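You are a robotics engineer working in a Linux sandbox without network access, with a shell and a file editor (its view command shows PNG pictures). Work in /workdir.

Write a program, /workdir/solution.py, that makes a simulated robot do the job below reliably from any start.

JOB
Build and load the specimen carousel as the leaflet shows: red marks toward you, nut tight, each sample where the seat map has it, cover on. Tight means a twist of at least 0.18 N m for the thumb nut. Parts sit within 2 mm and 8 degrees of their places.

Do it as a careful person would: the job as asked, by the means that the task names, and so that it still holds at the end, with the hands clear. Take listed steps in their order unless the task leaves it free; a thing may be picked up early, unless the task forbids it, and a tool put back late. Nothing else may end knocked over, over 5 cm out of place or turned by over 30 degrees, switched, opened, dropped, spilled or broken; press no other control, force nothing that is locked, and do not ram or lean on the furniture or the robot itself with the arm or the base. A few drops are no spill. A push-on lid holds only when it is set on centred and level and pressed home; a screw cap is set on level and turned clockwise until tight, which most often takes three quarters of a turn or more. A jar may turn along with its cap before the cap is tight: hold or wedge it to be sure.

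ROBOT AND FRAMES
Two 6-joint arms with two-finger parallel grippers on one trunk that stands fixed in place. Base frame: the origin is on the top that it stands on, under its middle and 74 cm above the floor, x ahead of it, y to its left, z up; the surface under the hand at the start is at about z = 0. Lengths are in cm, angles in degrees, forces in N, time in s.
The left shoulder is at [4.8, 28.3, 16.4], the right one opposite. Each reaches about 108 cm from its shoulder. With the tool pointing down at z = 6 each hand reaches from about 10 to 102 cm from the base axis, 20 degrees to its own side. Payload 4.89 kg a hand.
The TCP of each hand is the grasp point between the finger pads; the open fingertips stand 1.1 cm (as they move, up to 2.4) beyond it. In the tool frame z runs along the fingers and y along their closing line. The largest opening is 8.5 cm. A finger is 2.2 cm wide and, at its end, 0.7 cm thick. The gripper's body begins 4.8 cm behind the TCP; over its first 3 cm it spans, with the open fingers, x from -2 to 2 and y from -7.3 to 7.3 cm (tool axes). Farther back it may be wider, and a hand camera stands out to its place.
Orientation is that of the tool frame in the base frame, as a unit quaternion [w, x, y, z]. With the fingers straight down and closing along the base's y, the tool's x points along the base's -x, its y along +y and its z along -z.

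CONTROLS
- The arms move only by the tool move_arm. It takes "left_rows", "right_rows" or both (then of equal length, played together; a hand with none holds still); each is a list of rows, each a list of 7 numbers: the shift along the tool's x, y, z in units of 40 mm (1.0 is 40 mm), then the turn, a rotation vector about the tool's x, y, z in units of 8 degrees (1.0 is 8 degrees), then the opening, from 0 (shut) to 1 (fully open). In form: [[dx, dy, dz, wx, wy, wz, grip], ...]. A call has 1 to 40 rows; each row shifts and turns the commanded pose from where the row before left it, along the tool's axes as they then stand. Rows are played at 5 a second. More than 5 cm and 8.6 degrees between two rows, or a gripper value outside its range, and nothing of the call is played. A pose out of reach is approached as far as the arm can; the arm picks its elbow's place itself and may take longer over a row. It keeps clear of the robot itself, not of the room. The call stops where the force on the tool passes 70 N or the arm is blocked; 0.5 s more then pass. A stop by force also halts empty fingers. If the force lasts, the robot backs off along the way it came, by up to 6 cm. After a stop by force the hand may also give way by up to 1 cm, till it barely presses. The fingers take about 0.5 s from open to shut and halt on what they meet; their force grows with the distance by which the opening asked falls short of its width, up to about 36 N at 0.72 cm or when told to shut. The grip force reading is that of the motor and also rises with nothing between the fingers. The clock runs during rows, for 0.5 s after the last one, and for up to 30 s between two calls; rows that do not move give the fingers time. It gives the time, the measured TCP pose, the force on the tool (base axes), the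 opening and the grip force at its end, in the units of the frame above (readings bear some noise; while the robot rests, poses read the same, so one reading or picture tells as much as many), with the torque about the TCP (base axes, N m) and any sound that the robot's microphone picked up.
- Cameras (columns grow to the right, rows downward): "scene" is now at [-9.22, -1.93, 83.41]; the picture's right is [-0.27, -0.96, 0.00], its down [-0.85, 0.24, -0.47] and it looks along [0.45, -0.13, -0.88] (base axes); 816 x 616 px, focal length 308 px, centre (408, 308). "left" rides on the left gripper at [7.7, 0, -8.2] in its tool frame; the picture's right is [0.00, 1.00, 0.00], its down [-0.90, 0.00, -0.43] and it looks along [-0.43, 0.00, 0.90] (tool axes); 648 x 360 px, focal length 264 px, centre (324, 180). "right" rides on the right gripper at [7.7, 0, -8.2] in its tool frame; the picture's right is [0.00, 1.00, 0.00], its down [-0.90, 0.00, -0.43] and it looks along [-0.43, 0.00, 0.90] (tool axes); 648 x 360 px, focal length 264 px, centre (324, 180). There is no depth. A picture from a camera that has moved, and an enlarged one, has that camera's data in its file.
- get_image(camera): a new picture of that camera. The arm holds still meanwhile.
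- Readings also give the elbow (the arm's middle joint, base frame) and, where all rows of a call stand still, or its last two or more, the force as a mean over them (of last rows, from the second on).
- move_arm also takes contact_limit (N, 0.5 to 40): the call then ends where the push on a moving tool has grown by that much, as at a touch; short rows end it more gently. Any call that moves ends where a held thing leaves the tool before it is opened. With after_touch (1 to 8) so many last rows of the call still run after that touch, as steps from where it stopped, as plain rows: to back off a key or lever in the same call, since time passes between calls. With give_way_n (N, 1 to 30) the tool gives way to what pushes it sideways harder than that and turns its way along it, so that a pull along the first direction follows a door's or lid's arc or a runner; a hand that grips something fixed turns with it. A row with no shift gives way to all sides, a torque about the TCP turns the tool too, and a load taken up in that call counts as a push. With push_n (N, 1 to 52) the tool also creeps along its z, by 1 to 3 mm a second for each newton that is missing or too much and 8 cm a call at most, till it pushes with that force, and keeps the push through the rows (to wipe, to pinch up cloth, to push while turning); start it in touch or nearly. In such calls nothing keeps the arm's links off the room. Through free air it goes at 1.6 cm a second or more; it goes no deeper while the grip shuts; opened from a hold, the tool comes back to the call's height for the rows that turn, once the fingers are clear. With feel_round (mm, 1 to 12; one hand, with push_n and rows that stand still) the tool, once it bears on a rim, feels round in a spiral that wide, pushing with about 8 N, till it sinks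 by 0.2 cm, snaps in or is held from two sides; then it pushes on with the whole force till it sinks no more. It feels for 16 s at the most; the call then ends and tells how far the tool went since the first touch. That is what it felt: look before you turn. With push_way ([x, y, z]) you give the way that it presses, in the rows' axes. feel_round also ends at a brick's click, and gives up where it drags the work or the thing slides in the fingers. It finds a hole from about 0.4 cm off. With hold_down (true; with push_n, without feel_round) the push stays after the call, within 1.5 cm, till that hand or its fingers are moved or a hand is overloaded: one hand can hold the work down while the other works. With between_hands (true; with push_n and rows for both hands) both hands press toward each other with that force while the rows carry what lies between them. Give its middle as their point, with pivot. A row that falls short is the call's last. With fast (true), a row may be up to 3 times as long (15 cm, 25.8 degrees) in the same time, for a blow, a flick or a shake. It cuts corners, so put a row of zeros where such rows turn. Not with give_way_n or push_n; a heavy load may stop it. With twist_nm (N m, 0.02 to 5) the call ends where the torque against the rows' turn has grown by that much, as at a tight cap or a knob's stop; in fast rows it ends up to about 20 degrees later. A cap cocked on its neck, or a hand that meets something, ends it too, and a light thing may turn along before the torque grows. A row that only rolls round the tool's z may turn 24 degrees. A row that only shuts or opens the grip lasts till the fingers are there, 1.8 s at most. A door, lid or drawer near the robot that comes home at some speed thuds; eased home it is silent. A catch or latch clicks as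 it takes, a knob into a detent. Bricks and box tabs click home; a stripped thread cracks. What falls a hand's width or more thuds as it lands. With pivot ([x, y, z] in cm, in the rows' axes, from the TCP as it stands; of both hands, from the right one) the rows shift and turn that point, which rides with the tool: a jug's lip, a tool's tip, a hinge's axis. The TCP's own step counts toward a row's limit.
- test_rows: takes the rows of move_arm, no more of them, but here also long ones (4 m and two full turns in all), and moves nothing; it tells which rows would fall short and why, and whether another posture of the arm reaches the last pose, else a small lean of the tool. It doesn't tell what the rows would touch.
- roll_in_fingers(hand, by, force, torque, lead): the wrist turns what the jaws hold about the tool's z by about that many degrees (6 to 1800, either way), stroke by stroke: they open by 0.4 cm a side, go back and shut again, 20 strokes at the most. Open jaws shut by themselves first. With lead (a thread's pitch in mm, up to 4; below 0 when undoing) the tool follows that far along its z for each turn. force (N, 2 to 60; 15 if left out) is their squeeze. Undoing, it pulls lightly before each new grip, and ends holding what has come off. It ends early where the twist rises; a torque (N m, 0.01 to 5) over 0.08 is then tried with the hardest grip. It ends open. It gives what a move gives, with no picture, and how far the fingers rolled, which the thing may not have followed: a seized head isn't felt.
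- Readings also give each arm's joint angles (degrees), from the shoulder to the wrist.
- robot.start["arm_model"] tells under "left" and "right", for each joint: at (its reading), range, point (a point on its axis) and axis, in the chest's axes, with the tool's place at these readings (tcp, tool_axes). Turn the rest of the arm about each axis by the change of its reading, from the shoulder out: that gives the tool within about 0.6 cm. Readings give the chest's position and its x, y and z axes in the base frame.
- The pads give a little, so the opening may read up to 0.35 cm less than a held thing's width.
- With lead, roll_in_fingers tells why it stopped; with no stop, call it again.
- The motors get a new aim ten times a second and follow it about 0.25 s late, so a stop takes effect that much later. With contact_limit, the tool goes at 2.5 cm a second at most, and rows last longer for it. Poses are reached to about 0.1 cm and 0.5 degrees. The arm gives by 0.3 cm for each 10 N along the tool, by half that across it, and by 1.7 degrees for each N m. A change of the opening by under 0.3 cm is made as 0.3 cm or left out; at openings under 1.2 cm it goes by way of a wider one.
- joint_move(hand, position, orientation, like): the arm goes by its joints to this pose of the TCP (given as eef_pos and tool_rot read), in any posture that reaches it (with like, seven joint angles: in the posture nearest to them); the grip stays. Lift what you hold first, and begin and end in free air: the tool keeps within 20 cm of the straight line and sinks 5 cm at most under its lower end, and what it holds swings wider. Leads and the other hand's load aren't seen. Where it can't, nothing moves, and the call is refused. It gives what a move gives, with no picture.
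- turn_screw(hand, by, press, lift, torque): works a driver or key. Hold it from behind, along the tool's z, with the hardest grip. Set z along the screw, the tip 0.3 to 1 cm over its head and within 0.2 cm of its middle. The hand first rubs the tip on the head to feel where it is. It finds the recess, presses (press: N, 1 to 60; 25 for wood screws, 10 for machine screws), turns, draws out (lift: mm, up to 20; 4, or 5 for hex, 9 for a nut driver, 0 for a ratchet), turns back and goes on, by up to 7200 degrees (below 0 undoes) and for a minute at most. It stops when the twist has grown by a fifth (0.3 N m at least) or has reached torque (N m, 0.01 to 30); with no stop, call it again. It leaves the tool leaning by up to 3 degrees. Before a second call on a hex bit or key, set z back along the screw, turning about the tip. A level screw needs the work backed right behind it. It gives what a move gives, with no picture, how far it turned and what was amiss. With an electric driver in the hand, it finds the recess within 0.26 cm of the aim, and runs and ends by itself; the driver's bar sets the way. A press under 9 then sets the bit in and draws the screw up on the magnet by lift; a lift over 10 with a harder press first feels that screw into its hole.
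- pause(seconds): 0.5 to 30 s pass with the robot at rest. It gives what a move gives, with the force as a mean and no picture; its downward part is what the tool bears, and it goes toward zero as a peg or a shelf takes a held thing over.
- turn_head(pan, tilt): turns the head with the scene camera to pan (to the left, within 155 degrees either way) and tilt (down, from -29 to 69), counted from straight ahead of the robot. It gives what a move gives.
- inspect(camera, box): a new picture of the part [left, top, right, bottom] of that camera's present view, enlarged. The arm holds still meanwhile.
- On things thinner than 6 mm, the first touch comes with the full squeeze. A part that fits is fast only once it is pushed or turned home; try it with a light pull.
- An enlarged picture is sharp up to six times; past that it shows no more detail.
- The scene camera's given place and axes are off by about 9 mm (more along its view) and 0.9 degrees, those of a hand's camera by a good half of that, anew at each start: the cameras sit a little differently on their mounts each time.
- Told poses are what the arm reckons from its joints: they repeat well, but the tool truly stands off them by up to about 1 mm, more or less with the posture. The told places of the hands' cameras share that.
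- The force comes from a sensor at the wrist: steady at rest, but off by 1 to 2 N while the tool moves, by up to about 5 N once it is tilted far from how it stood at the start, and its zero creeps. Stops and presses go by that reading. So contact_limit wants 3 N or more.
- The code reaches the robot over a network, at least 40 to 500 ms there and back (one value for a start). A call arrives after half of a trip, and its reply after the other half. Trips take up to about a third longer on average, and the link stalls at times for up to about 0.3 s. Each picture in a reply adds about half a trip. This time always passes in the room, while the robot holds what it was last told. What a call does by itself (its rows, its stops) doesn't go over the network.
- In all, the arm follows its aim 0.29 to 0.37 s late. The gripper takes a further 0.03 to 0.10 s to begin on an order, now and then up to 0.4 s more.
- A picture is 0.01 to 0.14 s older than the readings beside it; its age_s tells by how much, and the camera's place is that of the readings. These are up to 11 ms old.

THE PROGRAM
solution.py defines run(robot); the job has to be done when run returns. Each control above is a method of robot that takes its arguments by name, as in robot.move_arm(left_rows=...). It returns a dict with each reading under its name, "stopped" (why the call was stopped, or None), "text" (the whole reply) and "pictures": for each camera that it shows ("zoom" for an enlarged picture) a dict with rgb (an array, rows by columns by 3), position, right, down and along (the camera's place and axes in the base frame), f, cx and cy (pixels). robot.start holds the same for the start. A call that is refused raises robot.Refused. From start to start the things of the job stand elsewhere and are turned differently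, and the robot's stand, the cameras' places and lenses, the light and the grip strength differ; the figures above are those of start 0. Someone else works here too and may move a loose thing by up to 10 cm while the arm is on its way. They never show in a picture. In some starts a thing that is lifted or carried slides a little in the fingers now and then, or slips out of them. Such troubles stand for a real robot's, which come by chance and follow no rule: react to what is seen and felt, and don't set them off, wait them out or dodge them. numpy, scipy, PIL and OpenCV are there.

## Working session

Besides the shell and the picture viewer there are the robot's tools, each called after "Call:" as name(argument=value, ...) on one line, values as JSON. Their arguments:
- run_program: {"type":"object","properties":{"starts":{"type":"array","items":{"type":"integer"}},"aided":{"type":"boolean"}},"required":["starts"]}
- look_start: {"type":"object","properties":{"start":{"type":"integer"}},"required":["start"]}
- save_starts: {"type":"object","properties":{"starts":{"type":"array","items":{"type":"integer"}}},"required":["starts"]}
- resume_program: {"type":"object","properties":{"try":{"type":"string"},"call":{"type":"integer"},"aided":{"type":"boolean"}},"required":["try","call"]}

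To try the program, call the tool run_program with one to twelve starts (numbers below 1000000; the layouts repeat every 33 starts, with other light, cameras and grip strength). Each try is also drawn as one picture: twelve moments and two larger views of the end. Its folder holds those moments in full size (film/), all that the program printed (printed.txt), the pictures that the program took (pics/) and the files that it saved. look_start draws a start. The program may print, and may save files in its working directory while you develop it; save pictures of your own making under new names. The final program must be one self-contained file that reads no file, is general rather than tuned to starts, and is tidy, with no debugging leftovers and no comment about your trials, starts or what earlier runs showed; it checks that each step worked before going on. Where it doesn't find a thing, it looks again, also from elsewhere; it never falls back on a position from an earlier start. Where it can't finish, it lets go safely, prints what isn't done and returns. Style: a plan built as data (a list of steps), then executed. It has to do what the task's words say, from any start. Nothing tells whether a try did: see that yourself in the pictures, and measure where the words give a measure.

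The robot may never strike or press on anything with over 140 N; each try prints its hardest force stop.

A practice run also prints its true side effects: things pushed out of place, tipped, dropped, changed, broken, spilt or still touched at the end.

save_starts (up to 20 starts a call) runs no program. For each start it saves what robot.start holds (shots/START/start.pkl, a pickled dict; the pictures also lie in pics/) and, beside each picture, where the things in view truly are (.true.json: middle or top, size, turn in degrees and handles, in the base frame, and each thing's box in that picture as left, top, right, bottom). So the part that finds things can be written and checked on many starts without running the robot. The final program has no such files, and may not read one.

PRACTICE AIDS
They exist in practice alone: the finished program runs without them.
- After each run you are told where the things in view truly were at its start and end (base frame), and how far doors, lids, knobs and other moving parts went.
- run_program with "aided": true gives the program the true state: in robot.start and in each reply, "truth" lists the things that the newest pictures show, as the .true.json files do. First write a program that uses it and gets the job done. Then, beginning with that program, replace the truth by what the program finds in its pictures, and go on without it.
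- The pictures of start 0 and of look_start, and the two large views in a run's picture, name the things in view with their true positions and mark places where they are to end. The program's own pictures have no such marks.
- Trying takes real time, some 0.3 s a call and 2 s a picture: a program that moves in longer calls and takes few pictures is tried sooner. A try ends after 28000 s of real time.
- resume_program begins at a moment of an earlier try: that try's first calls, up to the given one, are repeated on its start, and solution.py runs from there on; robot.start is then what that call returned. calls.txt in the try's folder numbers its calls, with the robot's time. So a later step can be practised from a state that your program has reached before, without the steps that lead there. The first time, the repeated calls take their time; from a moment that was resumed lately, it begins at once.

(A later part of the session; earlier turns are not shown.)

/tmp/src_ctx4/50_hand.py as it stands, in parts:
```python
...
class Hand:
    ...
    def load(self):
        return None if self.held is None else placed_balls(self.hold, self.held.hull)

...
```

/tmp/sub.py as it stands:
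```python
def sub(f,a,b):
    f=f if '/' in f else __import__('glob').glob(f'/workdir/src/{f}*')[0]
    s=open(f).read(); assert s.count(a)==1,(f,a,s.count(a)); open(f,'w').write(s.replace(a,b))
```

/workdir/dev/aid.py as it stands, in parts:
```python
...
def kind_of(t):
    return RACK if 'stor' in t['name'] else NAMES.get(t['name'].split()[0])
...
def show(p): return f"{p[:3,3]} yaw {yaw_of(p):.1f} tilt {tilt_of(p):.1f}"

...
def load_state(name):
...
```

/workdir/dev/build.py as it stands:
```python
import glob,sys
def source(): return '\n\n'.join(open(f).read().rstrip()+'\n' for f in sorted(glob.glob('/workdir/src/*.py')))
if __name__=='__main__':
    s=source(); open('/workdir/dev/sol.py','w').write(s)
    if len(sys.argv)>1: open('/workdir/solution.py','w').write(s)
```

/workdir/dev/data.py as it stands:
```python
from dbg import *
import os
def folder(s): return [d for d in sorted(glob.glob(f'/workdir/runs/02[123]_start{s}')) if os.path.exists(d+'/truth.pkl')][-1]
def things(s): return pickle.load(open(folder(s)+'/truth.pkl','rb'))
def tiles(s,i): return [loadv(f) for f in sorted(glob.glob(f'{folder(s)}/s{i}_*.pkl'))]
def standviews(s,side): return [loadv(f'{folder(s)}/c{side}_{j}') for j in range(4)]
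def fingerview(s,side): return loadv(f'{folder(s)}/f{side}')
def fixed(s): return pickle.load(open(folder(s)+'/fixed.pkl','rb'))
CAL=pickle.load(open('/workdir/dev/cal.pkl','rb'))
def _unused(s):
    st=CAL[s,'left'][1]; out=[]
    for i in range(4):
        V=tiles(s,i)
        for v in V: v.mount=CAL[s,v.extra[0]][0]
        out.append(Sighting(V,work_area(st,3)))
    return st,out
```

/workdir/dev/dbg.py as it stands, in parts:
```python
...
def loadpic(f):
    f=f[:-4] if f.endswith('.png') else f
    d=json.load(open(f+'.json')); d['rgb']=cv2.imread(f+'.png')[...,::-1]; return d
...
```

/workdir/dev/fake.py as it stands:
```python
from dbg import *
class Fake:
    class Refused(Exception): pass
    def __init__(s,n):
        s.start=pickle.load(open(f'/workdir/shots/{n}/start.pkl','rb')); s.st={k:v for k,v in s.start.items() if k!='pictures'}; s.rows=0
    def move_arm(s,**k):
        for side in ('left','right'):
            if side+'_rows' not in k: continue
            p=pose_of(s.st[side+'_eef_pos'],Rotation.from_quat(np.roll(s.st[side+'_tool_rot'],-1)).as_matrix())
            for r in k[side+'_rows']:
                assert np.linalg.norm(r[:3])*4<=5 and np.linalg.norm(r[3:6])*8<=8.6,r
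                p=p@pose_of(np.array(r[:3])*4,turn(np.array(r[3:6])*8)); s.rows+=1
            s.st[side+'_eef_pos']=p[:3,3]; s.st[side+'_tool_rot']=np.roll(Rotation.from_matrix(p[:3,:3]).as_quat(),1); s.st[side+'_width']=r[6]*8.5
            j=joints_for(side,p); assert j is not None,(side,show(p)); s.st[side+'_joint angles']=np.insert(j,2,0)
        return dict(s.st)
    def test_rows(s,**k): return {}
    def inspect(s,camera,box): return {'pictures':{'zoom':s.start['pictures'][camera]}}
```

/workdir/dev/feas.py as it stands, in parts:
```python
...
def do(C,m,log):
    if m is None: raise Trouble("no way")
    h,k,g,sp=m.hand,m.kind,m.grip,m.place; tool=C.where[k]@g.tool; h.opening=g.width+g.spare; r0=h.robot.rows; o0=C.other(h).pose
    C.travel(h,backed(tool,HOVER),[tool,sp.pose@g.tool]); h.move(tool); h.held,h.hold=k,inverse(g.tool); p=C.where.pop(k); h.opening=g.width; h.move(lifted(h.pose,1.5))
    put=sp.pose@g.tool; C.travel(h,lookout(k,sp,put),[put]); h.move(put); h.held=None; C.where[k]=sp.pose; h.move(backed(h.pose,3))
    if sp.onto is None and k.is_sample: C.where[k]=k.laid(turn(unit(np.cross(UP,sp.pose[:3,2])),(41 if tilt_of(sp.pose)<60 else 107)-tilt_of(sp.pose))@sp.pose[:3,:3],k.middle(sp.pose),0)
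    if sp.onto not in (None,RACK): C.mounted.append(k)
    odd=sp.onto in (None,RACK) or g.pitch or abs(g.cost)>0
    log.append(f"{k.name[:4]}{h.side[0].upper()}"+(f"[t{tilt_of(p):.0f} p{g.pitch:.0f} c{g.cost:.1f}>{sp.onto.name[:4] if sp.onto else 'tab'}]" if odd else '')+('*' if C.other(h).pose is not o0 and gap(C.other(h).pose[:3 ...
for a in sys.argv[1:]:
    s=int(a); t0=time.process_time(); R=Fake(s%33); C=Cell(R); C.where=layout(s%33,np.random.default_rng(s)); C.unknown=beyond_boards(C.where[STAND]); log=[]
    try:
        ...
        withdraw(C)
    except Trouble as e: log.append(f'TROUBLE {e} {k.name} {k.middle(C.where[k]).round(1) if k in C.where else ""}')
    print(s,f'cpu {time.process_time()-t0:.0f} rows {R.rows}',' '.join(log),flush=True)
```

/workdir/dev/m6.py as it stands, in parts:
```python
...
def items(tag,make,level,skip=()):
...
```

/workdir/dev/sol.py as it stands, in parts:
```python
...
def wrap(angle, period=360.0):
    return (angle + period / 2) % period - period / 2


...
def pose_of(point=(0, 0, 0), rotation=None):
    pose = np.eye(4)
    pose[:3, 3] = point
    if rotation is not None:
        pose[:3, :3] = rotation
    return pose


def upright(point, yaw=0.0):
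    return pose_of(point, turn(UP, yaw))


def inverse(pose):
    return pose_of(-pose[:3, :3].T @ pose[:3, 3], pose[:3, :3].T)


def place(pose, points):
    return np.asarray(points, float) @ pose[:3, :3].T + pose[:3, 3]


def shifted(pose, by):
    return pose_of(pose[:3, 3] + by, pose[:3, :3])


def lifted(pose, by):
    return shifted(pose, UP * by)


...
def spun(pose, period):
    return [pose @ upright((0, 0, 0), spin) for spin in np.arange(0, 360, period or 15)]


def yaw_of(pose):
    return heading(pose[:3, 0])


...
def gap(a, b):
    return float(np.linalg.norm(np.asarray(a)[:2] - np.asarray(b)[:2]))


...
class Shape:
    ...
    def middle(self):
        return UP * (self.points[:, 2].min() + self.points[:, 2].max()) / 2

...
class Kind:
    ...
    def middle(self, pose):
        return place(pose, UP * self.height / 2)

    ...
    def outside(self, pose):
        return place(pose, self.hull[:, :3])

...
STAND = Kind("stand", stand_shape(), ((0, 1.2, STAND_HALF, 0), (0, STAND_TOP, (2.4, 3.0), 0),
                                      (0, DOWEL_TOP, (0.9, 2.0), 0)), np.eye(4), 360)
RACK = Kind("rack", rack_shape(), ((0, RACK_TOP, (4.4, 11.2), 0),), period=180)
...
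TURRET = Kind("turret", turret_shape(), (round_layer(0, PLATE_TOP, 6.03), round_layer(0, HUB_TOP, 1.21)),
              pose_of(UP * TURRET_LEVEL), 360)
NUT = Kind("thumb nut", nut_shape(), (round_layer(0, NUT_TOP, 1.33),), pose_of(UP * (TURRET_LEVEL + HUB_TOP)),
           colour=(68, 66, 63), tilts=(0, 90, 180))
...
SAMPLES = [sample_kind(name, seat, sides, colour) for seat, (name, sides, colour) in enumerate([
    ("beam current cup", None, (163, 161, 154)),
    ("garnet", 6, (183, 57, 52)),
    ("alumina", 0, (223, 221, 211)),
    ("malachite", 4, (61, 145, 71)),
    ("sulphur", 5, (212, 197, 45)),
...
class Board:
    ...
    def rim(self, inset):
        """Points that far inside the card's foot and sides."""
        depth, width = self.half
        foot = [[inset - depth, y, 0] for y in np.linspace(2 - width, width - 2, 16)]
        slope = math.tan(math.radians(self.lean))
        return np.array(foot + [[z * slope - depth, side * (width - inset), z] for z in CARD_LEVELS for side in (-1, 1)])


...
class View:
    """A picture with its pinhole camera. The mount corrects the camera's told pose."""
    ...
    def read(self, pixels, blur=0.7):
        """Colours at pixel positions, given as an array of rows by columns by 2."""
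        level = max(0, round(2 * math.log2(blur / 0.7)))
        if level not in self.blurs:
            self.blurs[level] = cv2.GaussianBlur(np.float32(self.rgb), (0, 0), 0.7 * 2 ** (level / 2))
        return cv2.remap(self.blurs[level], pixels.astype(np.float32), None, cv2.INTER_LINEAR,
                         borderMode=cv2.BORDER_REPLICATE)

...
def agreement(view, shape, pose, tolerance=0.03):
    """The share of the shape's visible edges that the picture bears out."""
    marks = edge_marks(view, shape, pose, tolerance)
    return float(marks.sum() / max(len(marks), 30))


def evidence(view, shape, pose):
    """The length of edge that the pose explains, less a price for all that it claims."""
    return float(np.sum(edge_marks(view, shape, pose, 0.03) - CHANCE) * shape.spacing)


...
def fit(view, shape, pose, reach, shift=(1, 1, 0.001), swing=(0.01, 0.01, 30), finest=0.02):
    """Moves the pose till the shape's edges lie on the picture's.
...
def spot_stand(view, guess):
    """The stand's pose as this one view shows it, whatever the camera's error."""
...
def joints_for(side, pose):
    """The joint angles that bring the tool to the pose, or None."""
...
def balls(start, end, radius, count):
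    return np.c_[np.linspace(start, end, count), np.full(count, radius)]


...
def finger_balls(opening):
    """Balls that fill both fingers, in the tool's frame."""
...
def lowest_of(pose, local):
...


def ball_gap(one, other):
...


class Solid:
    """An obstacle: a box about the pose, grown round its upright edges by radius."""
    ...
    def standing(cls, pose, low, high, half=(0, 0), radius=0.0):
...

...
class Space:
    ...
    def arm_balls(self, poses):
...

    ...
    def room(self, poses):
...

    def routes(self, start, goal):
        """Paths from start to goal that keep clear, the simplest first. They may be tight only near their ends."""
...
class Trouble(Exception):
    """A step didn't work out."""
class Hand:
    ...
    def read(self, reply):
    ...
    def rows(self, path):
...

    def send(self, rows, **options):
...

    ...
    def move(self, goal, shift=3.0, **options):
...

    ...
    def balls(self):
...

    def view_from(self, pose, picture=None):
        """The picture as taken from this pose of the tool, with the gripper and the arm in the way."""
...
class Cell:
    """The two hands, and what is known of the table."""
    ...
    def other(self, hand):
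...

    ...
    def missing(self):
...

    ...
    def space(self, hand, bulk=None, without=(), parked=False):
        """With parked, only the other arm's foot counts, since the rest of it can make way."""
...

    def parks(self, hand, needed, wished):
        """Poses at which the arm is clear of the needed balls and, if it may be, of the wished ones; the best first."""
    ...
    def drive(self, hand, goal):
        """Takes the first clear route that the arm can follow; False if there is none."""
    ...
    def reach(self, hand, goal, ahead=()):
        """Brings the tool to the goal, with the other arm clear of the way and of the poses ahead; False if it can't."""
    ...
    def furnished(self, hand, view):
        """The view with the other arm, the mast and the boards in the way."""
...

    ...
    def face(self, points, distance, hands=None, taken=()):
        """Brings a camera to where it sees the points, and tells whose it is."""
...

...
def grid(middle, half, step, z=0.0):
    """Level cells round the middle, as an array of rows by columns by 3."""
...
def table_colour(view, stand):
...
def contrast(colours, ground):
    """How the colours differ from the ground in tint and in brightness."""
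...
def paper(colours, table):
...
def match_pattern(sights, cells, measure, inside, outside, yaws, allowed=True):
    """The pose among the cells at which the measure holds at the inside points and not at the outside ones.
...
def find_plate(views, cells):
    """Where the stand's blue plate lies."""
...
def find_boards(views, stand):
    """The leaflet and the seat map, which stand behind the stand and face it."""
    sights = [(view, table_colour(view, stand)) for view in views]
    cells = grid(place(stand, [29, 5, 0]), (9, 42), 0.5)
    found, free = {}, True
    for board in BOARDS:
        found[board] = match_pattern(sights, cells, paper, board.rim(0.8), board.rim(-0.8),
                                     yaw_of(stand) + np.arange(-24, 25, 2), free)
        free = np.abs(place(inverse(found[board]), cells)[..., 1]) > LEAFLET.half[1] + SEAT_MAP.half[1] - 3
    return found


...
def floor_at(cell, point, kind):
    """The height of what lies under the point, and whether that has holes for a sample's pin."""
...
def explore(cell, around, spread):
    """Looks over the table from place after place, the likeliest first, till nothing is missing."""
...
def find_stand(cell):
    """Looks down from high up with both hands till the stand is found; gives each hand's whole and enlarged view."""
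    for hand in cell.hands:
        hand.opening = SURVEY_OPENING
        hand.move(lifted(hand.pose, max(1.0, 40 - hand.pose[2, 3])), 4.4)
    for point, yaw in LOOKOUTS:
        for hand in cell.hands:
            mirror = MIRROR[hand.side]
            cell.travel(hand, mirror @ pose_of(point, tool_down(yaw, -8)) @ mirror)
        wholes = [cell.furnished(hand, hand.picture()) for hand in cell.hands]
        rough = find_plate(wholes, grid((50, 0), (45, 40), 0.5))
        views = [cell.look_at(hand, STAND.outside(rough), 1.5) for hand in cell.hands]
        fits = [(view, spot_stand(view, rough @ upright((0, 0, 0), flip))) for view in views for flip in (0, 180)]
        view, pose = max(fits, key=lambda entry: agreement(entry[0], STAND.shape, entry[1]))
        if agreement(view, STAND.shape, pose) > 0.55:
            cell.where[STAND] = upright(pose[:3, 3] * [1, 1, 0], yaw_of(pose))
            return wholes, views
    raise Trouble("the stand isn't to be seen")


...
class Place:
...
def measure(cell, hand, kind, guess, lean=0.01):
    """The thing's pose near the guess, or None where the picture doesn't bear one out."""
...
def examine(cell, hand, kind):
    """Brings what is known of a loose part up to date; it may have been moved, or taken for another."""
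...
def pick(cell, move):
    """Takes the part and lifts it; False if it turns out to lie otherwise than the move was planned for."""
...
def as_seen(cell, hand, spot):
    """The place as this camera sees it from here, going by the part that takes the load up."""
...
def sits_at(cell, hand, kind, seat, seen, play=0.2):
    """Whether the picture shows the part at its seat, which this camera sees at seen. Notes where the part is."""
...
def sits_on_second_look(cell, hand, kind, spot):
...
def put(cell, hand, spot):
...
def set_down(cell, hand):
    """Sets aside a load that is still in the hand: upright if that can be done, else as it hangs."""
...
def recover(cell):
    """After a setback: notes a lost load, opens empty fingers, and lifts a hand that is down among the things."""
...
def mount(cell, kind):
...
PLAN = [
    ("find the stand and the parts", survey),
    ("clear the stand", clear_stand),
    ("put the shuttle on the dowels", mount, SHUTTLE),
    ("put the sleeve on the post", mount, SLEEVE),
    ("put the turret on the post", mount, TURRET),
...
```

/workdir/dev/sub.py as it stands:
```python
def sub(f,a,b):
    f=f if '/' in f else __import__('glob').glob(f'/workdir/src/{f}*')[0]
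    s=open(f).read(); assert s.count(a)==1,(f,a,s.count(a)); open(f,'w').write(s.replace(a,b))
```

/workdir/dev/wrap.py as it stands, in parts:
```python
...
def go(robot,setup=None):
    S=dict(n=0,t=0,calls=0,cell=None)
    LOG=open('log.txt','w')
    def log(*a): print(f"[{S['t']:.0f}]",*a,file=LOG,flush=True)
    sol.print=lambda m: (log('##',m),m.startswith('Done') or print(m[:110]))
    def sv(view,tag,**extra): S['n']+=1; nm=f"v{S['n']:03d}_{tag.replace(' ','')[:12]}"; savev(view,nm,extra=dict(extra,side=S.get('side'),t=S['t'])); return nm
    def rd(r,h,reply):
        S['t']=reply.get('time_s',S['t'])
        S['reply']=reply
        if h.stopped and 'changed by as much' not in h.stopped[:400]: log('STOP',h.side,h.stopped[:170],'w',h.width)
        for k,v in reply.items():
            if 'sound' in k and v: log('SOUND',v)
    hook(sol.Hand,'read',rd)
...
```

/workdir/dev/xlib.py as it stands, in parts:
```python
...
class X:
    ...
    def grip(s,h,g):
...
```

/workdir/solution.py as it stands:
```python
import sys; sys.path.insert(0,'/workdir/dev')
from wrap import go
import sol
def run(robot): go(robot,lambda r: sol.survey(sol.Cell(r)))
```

```bash
cd /workdir/dev; python3 - <<'E'
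from sub import sub
sub('75','''        fits = [(view, spot_stand(view, rough @ upright((0, 0, 0), flip))) for view in views for flip in (0, 180)]
        view, pose = max(fits, key=lambda entry: agreement(entry[0], STAND.shape, entry[1]))
        if agreement(view, STAND.shape, pose) > 0.55:
''','''        fits = [(view, spot_stand(view, rough @ upright((0, 0, 0), flip))) for view in views for flip in (0, 180)]
        view, pose = max(fits, key=lambda entry: evidence(entry[0], STAND.shape, entry[1]))
        front, back = (evidence(view, STAND.shape, turned) for turned in spun(pose, 180))
        if agreement(view, STAND.shape, pose) > 0.55 and front > back + 2:
''')
sub('65','''board.rim(0.8), board.rim(-0.8),
                                     yaw_of''','''board.rim(0.8), np.vstack([board.rim(-0.8), board.rim(-2.5)]),
                                     yaw_of''')
E
cat > /tmp/t4.py <<'E'
import sys; sys.path.insert(0,'/workdir/dev')
from data import *
from fake import Fake
import sol
Fake.get_image=lambda s,camera:{'pictures':{camera:next(v for k,v in s.start['pictures'].items() if k!='scene')}}
for D in sorted(glob.glob('/workdir/runs/0[23][0-9]_start*')):
    n=int(D.split('/')[-1][:3]); s=int(D.split('start')[-1])
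    P=[p[:-4] for p in sorted(glob.glob(D+'/pics/*.png')) if '000_' not in p][:4]
    if n<24 or len(P)<4 or [p.split('_')[-1] for p in P]!=['right','left','zoom','zoom']: continue
    R=Fake(0); C=Cell(R); w=[]
    for h,p in zip(C.hands,P):
        h.lens=loadpic(p); h.pose=View(h.lens).told@inverse(h.camera); h.joints=joints_for(h.side,h.pose); h.opening=h.width=2.0
    w=[C.furnished(h,h.view_from(h.pose)) for h in C.hands]; views=[C.furnished(h,h.view_from(h.pose,loadpic(p))) for h,p in zip(C.hands,P[2:])]
    rough = find_plate(w, grid((50, 0), (45, 40), 0.5))
    fits = [(view, spot_stand(view, rough @ upright((0, 0, 0), flip))) for view in views for flip in (0, 180)]
    view, pose = max(fits, key=lambda entry: evidence(entry[0], STAND.shape, entry[1]))
    ev=[round(evidence(view, STAND.shape, turned),1) for turned in spun(pose, 180)]
    st=upright(pose[:3, 3] * [1, 1, 0], yaw_of(pose)); B=find_boards(w,st); o=[]
    for t in things(s%33).values():
        if kind_of(t) is None and gap(t['centre'],st[:3,3])<50:
            b=B[LEAFLET if t['name']=='leaflet' else SEAT_MAP]; o.append(((b[:2,3]-t['centre'][:2]).round(1).tolist(),round(wrap(yaw_of(b)-t['yaw']-90,180))))
    print(n,s,ev,round(yaw_of(st)),o)
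E
export OMP_NUM_THREADS=1 OPENBLAS_NUM_THREADS=1; python3 /tmp/t4.py
```

```text
24 23 [45.1, 35.2] 1 [([-0.5, 0.1], 1), ([-1.0, -0.5], 1)]
24 3 [47.0, 36.5] 180 [([-0.4, -0.3], -2), ([-0.6, 0.3], -2)]
26 5 [50.0, 40.4] 0 [([-0.3, 0.3], 0), ([0.2, -0.6], 1)]
26 9 [47.6, 37.0] 0 [([0.4, -0.3], -1), ([0.5, 0.3], 0)]
27 3 [47.7, 37.4] 180 [([-0.5, 0.2], 0), ([-0.7, 0.3], -2)]
27 9 [48.7, 38.2] 0 [([0.4, -0.3], -1), ([0.5, 0.3], 0)]
28 3 [47.8, 37.3] 180 [([-0.5, 0.2], 0), ([-0.7, 0.3], -2)]
28 9 [47.5, 36.7] 0 [([0.4, -0.3], -1), ([0.5, 0.3], 0)]
29 3 [47.9, 37.5] 180 [([-0.5, 0.2], 0), ([-0.7, 0.3], -2)]
29 9 [50.0, 39.2] 0 [([0.4, -0.3], -1), ([0.5, 0.3], 0)]
30 34 [44.3, 36.2] 1 [([0.1, 0.1], -1), ([4.5, -0.7], -1)]
30 40 [46.4, 36.0] 0 [([0.9, 0.9], -1), ([1.4, 0.2], 1)]
31 34 [45.4, 37.2] 1 [([0.1, 0.1], -1), ([0.5, -0.2], 1)]
```

```bash
cd /workdir/dev; python3 - <<'E'
from sub import sub
sub('65','''    tint, shade = contrast(colours, table)
    return np.minimum((tint[..., 2] - tint[..., 0]) / 0.2, (shade + 0.7) / 0.3)
''','''    """How much the colours look like paper. Black says nothing, since it may be print or a finger."""
    tint, shade = contrast(colours, table)
    return np.where(shade < -1.1, np.nan, np.minimum((tint[..., 2] - tint[..., 0]) / 0.2, (shade + 0.7) / 0.3))
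''')
E
export OMP_NUM_THREADS=1 OPENBLAS_NUM_THREADS=1; python3 /tmp/t4.py
```

```text
24 23 [45.1, 35.2] 1 [([-0.5, 0.6], 1), ([-1.0, -0.5], 1)]
24 3 [47.0, 36.5] 180 [([-0.4, -0.3], -2), ([-0.6, 0.3], -2)]
26 5 [50.0, 40.4] 0 [([-0.3, 0.3], 0), ([0.2, -0.6], 1)]
26 9 [47.6, 37.0] 0 [([0.4, -0.3], -1), ([0.5, 0.3], 0)]
27 3 [47.7, 37.4] 180 [([-0.5, 0.2], 0), ([-0.7, 0.3], -2)]
27 9 [48.7, 38.2] 0 [([0.4, -0.3], -1), ([0.5, 0.3], 0)]
28 3 [47.8, 37.3] 180 [([-0.5, 0.2], 0), ([-0.7, 0.3], -2)]
28 9 [47.5, 36.7] 0 [([0.4, -0.3], -1), ([0.5, 0.3], 0)]
29 3 [47.9, 37.5] 180 [([-0.5, 0.2], 0), ([-0.7, 0.3], -2)]
29 9 [50.0, 39.2] 0 [([0.4, -0.3], -1), ([0.5, 0.3], 0)]
30 34 [44.3, 36.2] 1 [([0.6, 0.1], 1), ([1.0, -0.2], 1)]
30 40 [46.4, 36.0] 0 [([0.9, 0.9], 3), ([1.4, 0.2], 1)]
31 34 [45.4, 37.2] 1 [([1.6, 28.1], -5), ([-1.5, -46.2], 1)]
```

```bash
cd /workdir/dev; python3 - <<'E'
from sub import sub
sub('65','''    """The leaflet and the seat map, which stand behind the stand and face it."""
    sights = [(view, table_colour(view, stand)) for view in views]
    cells = grid(place(stand, [29, 5, 0]), (9, 42), 0.5)
    found, free = {}, True
    for board in BOARDS:
        found[board] = match_pattern(sights, cells, paper, board.rim(0.8), np.vstack([board.rim(-0.8), board.rim(-2.5)]),
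                                     yaw_of(stand) + np.arange(-24, 25, 2), free)
        free = np.abs(place(inverse(found[board]), cells)[..., 1]) > LEAFLET.half[1] + SEAT_MAP.half[1] - 3
    return found
''','''    """The leaflet and, to its left, the seat map, which stand behind the stand and face it."""
    sights = [(view, table_colour(view, stand)) for view in views]
    return {board: match_pattern(sights, grid(place(stand, [29, left, 0]), (10, 18), 0.5), paper, board.rim(0.8),
                                 np.vstack([board.rim(-0.8), board.rim(-2.5)]), yaw_of(stand) + np.arange(-24, 25, 2))
            for board, left in zip(BOARDS, (-13, 28))}
''')
sub('65','outside, yaws, allowed=True):','outside, yaws):')
sub('65','np.where(allowed, scores, -1).argmax()','scores.argmax()')
E
export OMP_NUM_THREADS=1 OPENBLAS_NUM_THREADS=1; python3 /tmp/t4.py
```

```text
24 23 [45.1, 35.2] 1 [([-0.7, 0.6], 1), ([-0.8, -0.5], 1)]
24 3 [47.0, 36.5] 180 [([-0.4, -0.3], -2), ([-0.2, 0.3], 0)]
26 5 [50.0, 40.4] 0 [([-0.3, 0.3], 0), ([0.2, -0.6], 1)]
26 9 [47.6, 37.0] 0 [([0.5, -0.3], -1), ([0.4, 0.3], 0)]
27 3 [47.7, 37.4] 180 [([-0.4, 0.2], 0), ([-0.7, 0.3], -2)]
27 9 [48.7, 38.2] 0 [([0.5, -0.3], -1), ([0.5, 0.3], 0)]
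28 3 [47.8, 37.3] 180 [([-0.4, 0.2], 0), ([-0.7, 0.3], -2)]
28 9 [47.5, 36.7] 0 [([0.5, -0.3], -1), ([0.4, 0.3], 0)]
29 3 [47.9, 37.5] 180 [([-0.4, 0.2], 0), ([-0.7, 0.3], -2)]
29 9 [50.0, 39.2] 0 [([0.5, -0.3], -1), ([0.4, 0.3], 0)]
30 34 [44.3, 36.2] 1 [([0.3, 0.1], 1), ([0.7, -0.2], 1)]
30 40 [46.4, 36.0] 0 [([0.8, 0.9], 3), ([1.4, 0.2], 1)]
31 34 [45.4, 37.2] 1 [([0.3, 0.1], -1), ([1.2, -0.2], 1)]
```

```bash
cd /workdir/dev; python3 - <<'E'
from sub import sub
sub('55','''        self.dice, self.setbacks = np.random.default_rng(0), 0
        self.unknown = [Solid.standing(pose_of([70, 0, 0]), 0, 27, (44, 50))]
''','''        self.dice, self.setbacks, self.unknown = np.random.default_rng(0), 0, []
''')
sub('75','''    wholes, far_views = find_stand(cell)
''','''    """Finds the stand and the boards, and how the cameras sit."""
    cell.where, cell.unknown = {}, [Solid.standing(pose_of([70, 0, 0]), 0, 27, (44, 50))]
    wholes, far_views = find_stand(cell)
''')
sub('75','''    cell.where.update(find_boards(wholes, cell.where[STAND]))
    explore(cell, cell.where[STAND][:3, 3], (32, 60))
''','''    cell.where.update(find_boards(wholes, cell.where[STAND]))


def find_parts(cell):
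    explore(cell, cell.where[STAND][:3, 3], (32, 60))
''')
sub('85','''    cell.setbacks = 0
    for _ in range(16):
        try:
            loaded = [hand for hand in cell.hands if hand.held]
            if loaded:
                set_down(cell, loaded[0])
            elif cell.missing():
                explore(cell, cell.last_seen[cell.missing()[0]], (9, 9))
            elif done():
                return
            elif (move := next_move(cell, kind)) is None:
                examine(cell, cell.face(kind.outside(cell.where[kind]), 20 + kind.radius), kind)
                raise Trouble(f"no way to grip the {kind.name}")
            elif pick(cell, move):
                put(cell, move.hand, move.place)
        except Trouble as trouble:
            print(f"{trouble}; trying again")
            recover(cell)
            if cell.setbacks > 6:
                break
    raise''','''    for _ in range(14):
        loaded = [hand for hand in cell.hands if hand.held]
        if loaded:
            set_down(cell, loaded[0])
        elif cell.missing():
            explore(cell, cell.last_seen[cell.missing()[0]], (9, 9))
        elif done():
            return
        elif (move := next_move(cell, kind)) is None:
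            examine(cell, cell.face(kind.outside(cell.where[kind]), 20 + kind.radius), kind)
            raise Trouble(f"no way to grip the {kind.name}")
        elif pick(cell, move):
            put(cell, move.hand, move.place)
    raise''')
sub('85','''    cell.setbacks += 1
    for hand in cell.hands:
        if hand.held and''','''    for hand in cell.hands:
        if hand.held and''')
sub('90','''    hand = cell.face(TURRET.outside(cell.where[TURRET]), 19)
    seen = measure(cell, hand, TURRET, cell.where[TURRET])
    if seen is None:
        raise Trouble("the turret doesn't show")
    for kind in SAMPLES:
        seat = cell.where[kind]
        if not sits_at(cell, hand, kind, seat, shifted(seat, (seen - cell.where[TURRET])[:3, 3]), 0.35):
            cell.mounted.remove(kind)
    for kind in SAMPLES:
        mount(cell, kind)
''','''    for kind in SAMPLES:
        mount(cell, kind)
    hand = cell.face(TURRET.outside(cell.where[TURRET]), 19)
    spots = {kind: Place(cell.where[kind], 0.0, TURRET) for kind in SAMPLES}
    error = as_seen(cell, hand, Place(cell.where[TURRET], 0.0, TURRET)).pose - cell.where[TURRET]
    doubtful = [kind for kind, spot in spots.items()
                if not sits_at(cell, hand, kind, spot.pose, shifted(spot.pose, error[:3, 3]), 0.3)]
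    cell.mounted = [kind for kind in cell.mounted if kind not in doubtful]
    for kind in doubtful:
        if not sits_on_second_look(cell, hand, kind, spots[kind]):
            raise Trouble(f"the {kind.name} isn't in its seat")
        cell.mounted.append(kind)
''')
sub('90','''    ("find the stand and the parts", survey),
''','''    ("find the stand", survey),
    ("find the parts", find_parts),
''')
sub('90','''def give_up(cell):''','''def carry_out(cell, action, *arguments):
    """Does one step, and takes it up again after each setback; tells whether it came to its end."""
    for cell.setbacks in range(MOST_SETBACKS):
        try:
            if cell.setbacks:
                recover(cell)
            action(cell, *arguments)
            return True
        except cell.troubles as trouble:
            print(f"Setback: {trouble}")
    return False


def give_up(cell):''')
sub('90','''    with suppress(Trouble):
        recover(cell)''','''    with suppress(*cell.troubles):
        recover(cell)''')
sub('90','''    with suppress(Trouble):
        withdraw''','''    with suppress(*cell.troubles):
        withdraw''')
sub('90','''    for index, (name, action, *arguments) in enumerate(PLAN):
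        try:
            action(cell, *arguments)
        except (Trouble, robot.Refused) as trouble:
            print(f"Stopped: {trouble}. Not done: " + "; ".join(step[0] for step in PLAN[index:]))
            give_up(cell)
''','''    for index, (name, *step) in enumerate(PLAN):
        if not carry_out(cell, *step):
            give_up(cell)
            print("Not done: " + "; ".join(name for name, *_ in PLAN[index:]))
''')
sub('90','''def clear_stand(cell):''','''MOST_SETBACKS = 8


def clear_stand(cell):''')
sub('55','''        self.where, self.mounted''','''        self.troubles = Trouble, robot.Refused
        self.where, self.mounted''')
# pressing straight down, no feeling in the loose rack
sub('50','''        self.send(self.rows([self.pose] * 2), push_n=force, **options)''','''        """Presses straight down, however the tool leans."""
        self.send(self.rows([self.pose] * 2), push_n=force, push_way=(-self.pose[2, :3]).tolist(), **options)''')
sub('85','''        if height > max(fit.engaged, drop + 0.1) and kind is not NUT:
''','''        pressed = kind is not NUT and spot.onto is not RACK
        if height > max(fit.engaged, drop + 0.1) and pressed:
''')
sub('85','if height > drop + 0.15 and kind is not NUT:','if height > drop + 0.15 and pressed:')
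sub('20','PIN_TOP, 0.45, 2.3, 0, 18','PIN_TOP, 0.56, 2.3, 0, 18')
sub('85','''    hand.move(lifted(tool, -0.05 * min(cell.setbacks, 3)), 0.5, contact_limit=8)
    if np.linalg.norm(hand.pose[:3, 3] - tool[:3, 3]) > 0.35:''','''    shallow = lowest_of(tool, finger_balls(grip.width)) < floor_at(cell, kind.middle(seen), kind)[0] + 0.15
    hand.move(lifted(tool, -0.2 if shallow else -0.05 * min(cell.setbacks, 3)), 0.5, contact_limit=8)
    if np.linalg.norm(hand.pose[:3, 3] - tool[:3, 3]) > 0.35:''')
E
python3 - <<'E'
s=open('/workdir/dev/wrap.py').read()
s=s.replace("m.startswith('Done') or print(m[:110])","m.startswith('Done') or print(f\"[{S['t']:.0f}]\",m.replace('Setback: ','')[:90])")
open('/workdir/dev/wrap.py','w').write(s)
E
cd ..; python3 dev/build.py; cat > dev/stub.py <<'E'
import sys; sys.path.insert(0,'/workdir/dev')
from wrap import go
def run(robot): go(robot)
E
cp dev/stub.py solution.py; cd dev; export OMP_NUM_THREADS=1 OPENBLAS_NUM_THREADS=1; sed -i 's/C.unknown=beyond/C.unknown=beyond/' feas.py; (python3 feas.py $(seq 0 2 32) > /tmp/f0.txt 2>&1 &  python3 feas.py $(seq 1 2 31) > /tmp/f1.txt 2>&1; wait); cat /tmp/f0.txt /tmp/f1.txt | sort -n | sed -E 's/ [a-z]{4}[RL]\*?( |$)/ /g; s/ [a-z]{4}[RL]\*?( |$)/ /g; s/ [a-z]{4}[RL]\*?( |$)/ /g' | cut -c1-260
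```

```text
Still running in the background as job /tmp/bash_jobs.1000/c5e3a1dbec3b (pid 6724).
```

```bash
ls /tmp/bash_jobs.1000/c5e3a1dbec3b; ps aux | grep feas | head; cat /tmp/f0.txt /tmp/f1.txt | sort -n | sed -E 's/ [a-z]{4}[RL]\*?( |$)/ /g; s/ [a-z]{4}[RL]\*?( |$)/ /g; s/ [a-z]{4}[RL]\*?( |$)/ /g' | cut -c1-260
```

```text
pid
rc
stderr
stdout
waiter
agent     6862  0.0  0.0   4320  2660 ?        S    06:29   0:00 grep feas
0 cpu 48 rows 700 alumR[t0 p0 c0.0>rack] azurR[t0 p0 c0.0>rack] alumR[t0 p0 c0.5>turr] azurR[t0 p0 c0.5>turr] 
1 cpu 37 rows 614 rhodL[t0 p0 c0.0>rack] malaL sulpL[t0 p0 c0.5>turr] rhodL[t0 p0 c0.5>turr] 
2 cpu 36 rows 641 garnL[t0 p0 c0.8>rack] fluoL[t0 p0 c0.0>rack] beamL[t0 p-12 c1.4>turr] garnL[t0 p0 c0.5>turr] malaL[t0 p-12 c1.2>turr] fluoL[t0 p0 c0.5>turr] 
3 cpu 35 rows 796 azurL[t0 p0 c0.0>rack] sleeL[t0 p-33 c2.4>tab] sleeL[t0 p12 c0.9>shut] malaR[t0 p12 c1.2>turr]* grapR[t0 p-12 c1.2>turr]* rhodR[t0 p-24 c2.0>rack] rhodR[t0 p0 c0.5>turr] azurR[t0 p0 c0.5>turr] 
4 cpu 51 rows 763 beamL[t0 p0 c0.5>turr] garnR[t0 p24 c2.0>rack]* garnR[t0 p0 c0.5>turr] carnR[t0 p12 c1.2>turr]* 
5 cpu 43 rows 616 malaR 
6 cpu 35 rows 792 beamR[t102 p69 c0.3>tab]* beamR[t41 p12 c1.2>turr] carnR* 
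7 cpu 41 rows 790 sulpR[t0 p0 c0.0>rack] malaR* sulpR[t0 p0 c0.5>turr] rhodR[t112 p79 c0.3>tab] rhodL[t41 p12 c1.4>turr]* 
8 cpu 39 rows 710 alumR[t0 p0 c0.0>rack] alumR[t0 p0 c0.5>turr] grapR[t0 p-33 c2.5>rack] grapR[t0 p0 c0.5>turr] carnR[t0 p24 c2.0>rack] carnR[t0 p0 c0.5>turr] 
9 cpu 51 rows 871 rhodR[t0 p0 c0.0>rack] azurR[t0 p0 c0.0>rack] beamR[t180 p147 c0.3>tab]* beamR[t107 p74 c0.0>tab] beamR[t41 p0 c0.8>turr] malaR[t0 p-33 c2.5>rack] malaR[t0 p0 c0.5>turr] rhodR[t0 p0 c0.5>turr] azurR[t0 p0 c0.5>turr] 
10 cpu 51 rows 788 grapR[t41 p90 c5.6>tab]* garnL[t0 p-12 c1.4>turr] grapL[t41 p0 c0.8>turr]* fluoR[t0 p-12 c1.2>turr] 
11 cpu 40 rows 801 azurR[t0 p0 c0.0>rack] malaL azurL[t0 p0 c0.5>turr] fluoR[t180 p147 c0.0>tab]* fluoR[t107 p74 c0.3>tab] fluoL[t41 p0 c0.8>turr]* 
12 cpu 42 rows 653 thumL[t0 p0 c0.0>tab] garnL[t0 p0 c0.0>rack] malaL[t0 p0 c0.0>rack] garnL[t0 p0 c0.5>turr] malaL[t0 p0 c0.5>turr] 
13 cpu 36 rows 889 fluoR[t0 p0 c0.0>rack] thumR[t0 p12 c0.9>tab]* sulpR[t0 p12 c1.2>turr] carnR[t0 p24 c2.0>rack]* carnR[t0 p0 c0.5>turr] fluoR[t0 p0 c0.5>turr] 
14 cpu 35 rows 750 grapL[t0 p0 c0.0>rack]* carnL[t0 p0 c0.0>rack] sleeL[t0 p12 c0.9>shut] turrL[t0 p12 c0.9>shut]* malaL[t0 p12 c1.4>turr] grapR[t0 p0 c0.5>turr] carnR[t0 p0 c0.5>turr] 
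15 cpu 64 rows 752 malaL 
16 cpu 51 rows 768 alumR[t103 p70 c0.3>tab] garnL[t0 p-12 c1.2>turr] alumR[t41 p0 c0.8>turr]* coveR*
17 cpu 54 rows 841 beamR[t0 p0 c0.8>rack] rhodR[t0 p0 c0.0>rack] carnR[t0 p0 c0.0>rack] beamL[t0 p0 c0.5>turr] rhodL[t0 p0 c0.5>turr] carnR[t0 p0 c0.5>turr] 
18 cpu 59 rows 942 thumL[t0 p0 c0.0>tab]* malaL carnR[t112 p71 c0.6>tab]* carnR[t41 p0 c0.8>turr] 
19 cpu 43 rows 781 sulpR[t0 p0 c0.0>rack] malaR sulpR[t0 p0 c0.5>turr] 
20 cpu 46 rows 791 beamR[t0 p-12 c1.2>rack] sleeL[t0 p-24 c1.7>shut] beamL[t0 p0 c0.5>turr] garnL[t43 p90 c5.6>tab] garnL[t41 p12 c1.2>turr] alumR[t41 p0 c0.8>turr]* coveR
21 cpu 57 rows 763 rhodR[t0 p0 c0.0>rack] shutR[t0 p12 c0.9>stan] sulpR rhodR[t0 p0 c0.5>turr] 
22 cpu 39 rows 899 carnL[t111 p90 c5.0>tab] fluoL[t0 p0 c0.0>rack] shutL[t0 p12 c0.9>stan] thumL[t0 p12 c0.9>tab] sulpR[t0 p12 c1.4>turr] carnR[t107 p74 c0.0>tab] carnL[t41 p12 c1.4>turr]* fluoL[t0 p0 c0.5>turr] 
23 cpu 47 rows 719 azurL[t0 p0 c0.0>rack] carnL[t41 p90 c5.6>tab] turrL[t0 p12 c0.9>shut] sulpR[t41 p-33 c2.5>rack] sulpR[t0 p0 c0.5>turr] azurR[t0 p0 c0.5>turr] carnL[t41 p12 c1.2>turr]* 
24 cpu 39 rows 832 beamR[t0 p0 c0.8>rack] sleeL[t0 p12 c0.9>shut]* beamL[t0 p0 c0.5>turr] carnR fluoR[t104 p71 c0.0>tab] fluoR[t41 p0 c0.5>turr] 
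25 cpu 41 rows 768 beamL[t0 p-12 c1.4>turr] carnL fluoR[t0 p12 c1.2>turr]* 
26 cpu 58 rows 957 sulpL[t0 p0 c0.0>rack] carnL[t0 p0 c0.0>rack] malaR sulpR[t0 p0 c0.5>turr] carnL[t0 p0 c0.5>turr] fluoR[t180 p147 c0.0>tab]* fluoR[t107 p74 c0.3>tab] fluoR[t41 p33 c2.5>rack] fluoR[t0 p0 c0.5>turr] 
27 cpu 40 rows 664 malaR* 
28 cpu 51 rows 850 thumL[t0 p0 c0.0>tab] beamL[t0 p0 c0.0>rack]* rhodL[t0 p0 c0.0>rack] beamL[t0 p0 c0.5>turr] sulpR[t0 p0 c0.5>turr] rhodR[t0 p0 c0.5>turr] 
29 cpu 61 rows 903 rhodR[t0 p0 c0.0>rack] malaR grapL[t102 p69 c0.0>tab]* grapL[t41 p0 c0.8>turr] rhodL[t0 p0 c0.5>turr] 
30 cpu 47 rows 696 garnL[t0 p0 c0.0>rack] grapL[t0 p0 c0.0>rack]* garnL[t0 p0 c0.5>turr] malaL[t0 p12 c1.2>turr] sulpR[t0 p0 c0.5>turr]* grapR[t0 p0 c0.5>turr] 
31 cpu 28 rows 425 azurR[t0 p0 c0.8>rack] malaR* TROUBLE no clear way for the right arm sulphur 
32 cpu 37 rows 632 sulpR[t0 p0 c0.0>rack] malaR* sulpR[t0 p0 c0.5>turr] rhodR[t0 p0 c0.5>turr] fluoR[t0 p-12 c1.2>turr] 
```

```bash
cd /workdir/dev; cat /tmp/bash_jobs.1000/c5e3a1dbec3b/stderr; sed -e 's/    except Trouble as e: log.append/    except Trouble as e: dump_state(C,f"\/tmp\/feas_{s}.pkl"); log.append/' -i feas.py; sed -i 's/put=sp.pose@g.tool; C.travel/put=sp.pose@g.tool; pickle.dump((lookout(k,sp,put),put),open("\/tmp\/goal.pkl","wb")); C.travel/' feas.py; export OMP_NUM_THREADS=1 OPENBLAS_NUM_THREADS=1; python3 feas.py 31; cat > /tmp/t5.py <<'E'
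import sys; sys.path.insert(0,'/workdir/dev')
from dbg import *
C=load_state('/tmp/feas_31.pkl'); goal,put=pickle.load(open('/tmp/goal.pkl','rb'))
h=[h for h in C.hands if h.held][0]; o=C.other(h); print(h.side,show(h.pose),h.joints,'\n',show(goal),joints_for(h.side,goal),'\n',show(o.pose),o.joints)
sp=C.space(h,parked=True); print(sp.room([h.pose]),sp.room([goal]))
path=next(sp.routes(h.pose,goal),None); print(path is not None and len(path))
if path:
    needed,wished=(sp.arm_balls([h.pose,*ps,put]) for ps in ([goal],path)); ps=C.parks(o,needed,wished); print('  gap',ball_gap(o.balls(),wished),len(ps),[next(C.space(o).routes(o.pose,q),None) is not None for q in ps[:5]])
print([(getattr(k,'name','b'),p[:3,3].round(1).tolist()) for k,p in C.where.items()])
E
python3 /tmp/t5.py
```

```text
31 cpu 27 rows 425 azurR[t0 p0 c0.8>rack] shutR sleeR turrL* thumL beamL garnL alumL malaR* TROUBLE no clear way for the right arm sulphur 
right [15.214 33.075  4.765] yaw -46.0 tilt 156.0 [ 65.659  40.172  86.887 136.391  67.789 -66.505] 
 [29.252  8.     6.325] yaw -0.0 tilt 156.0 [  43.586   24.479  102.496  109.101   73.715 -138.992] 
 [27.545 22.354 68.486] yaw 165.0 tilt 180.0 [15. -5. 35. 30. 90. -0.]
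0.8889500131342465 1.4599999999999997
13
  gap 2.4109282107565053 8 [False, False, False, False, False]
[('stand', [25.5, -4.5, 0.0]), ('graphite', [18.5, 6.0, 0.0]), ('rhodonite', [17.1, -8.2, 1.5]), ('carnelian', [39.4, 24.4, 0.0]), ('fluorite', [18.3, 21.8, 0.0]), ('cover', [40.0, 12.5, 0.0]), ('b', [56.4, 17.3, 0.0]), ('b', [54.4, -18.4, 0.0]), ('rack', [26.5, 17.0, 0.0]), ('azurite', [24.2, 8.0, 0.8]), ('shuttle', [25.5, -4.5, 3.5]), ('sleeve', [25.5, -4.5, 4.9]), ('turret', [25.5, -4.5, 6.1]), ('thumb nut', [25.5, -4.5, 8.1]), ('beam current cup', [21.2, -4.5, 6.1]), ('garnet', [22.0, -7.0, 6.1]), ('alumina', [24.1, -8.5, 6.1]), ('malachite', [26.8, -8.5, 6.1])]
```

```bash
cd /workdir/dev; python3 - <<'E'
from sub import sub
sub('55','''        return any(self.drive(other, park) and self.drive(hand, goal) for park in self.parks(other, needed, wished)[:5])
''','''        return (any(self.drive(other, park) and self.drive(hand, goal) for park in self.parks(other, needed, wished)[:5])
                or ball_gap(other.balls(), needed) > 2.5 and self.drive(hand, goal))
''')
E
cat >> /tmp/t5.py <<'E'
print(ball_gap(o.balls(),needed), C.space(o).room([o.pose]), C.reach(h,goal,[put]))
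E
export OMP_NUM_THREADS=1 OPENBLAS_NUM_THREADS=1; python3 /tmp/t5.py | tail -1; cd ..; python3 dev/build.py
```

```text
2.429441691033787 -0.07055830896621273 False
```

```bash
cd /workdir/dev; python3 - <<'E'
from sub import sub
sub('55','or ball_gap(other.balls(), needed) > 2.5 and','or ball_gap(other.balls(), needed) > 2 and')
E
export OMP_NUM_THREADS=1 OPENBLAS_NUM_THREADS=1; python3 /tmp/t5.py | tail -1; cd ..; python3 dev/build.py; cat solution.py
```

```text
2.429441691033787 -0.07055830896621273 True
import sys; sys.path.insert(0,'/workdir/dev')
from wrap import go
def run(robot): go(robot)
```

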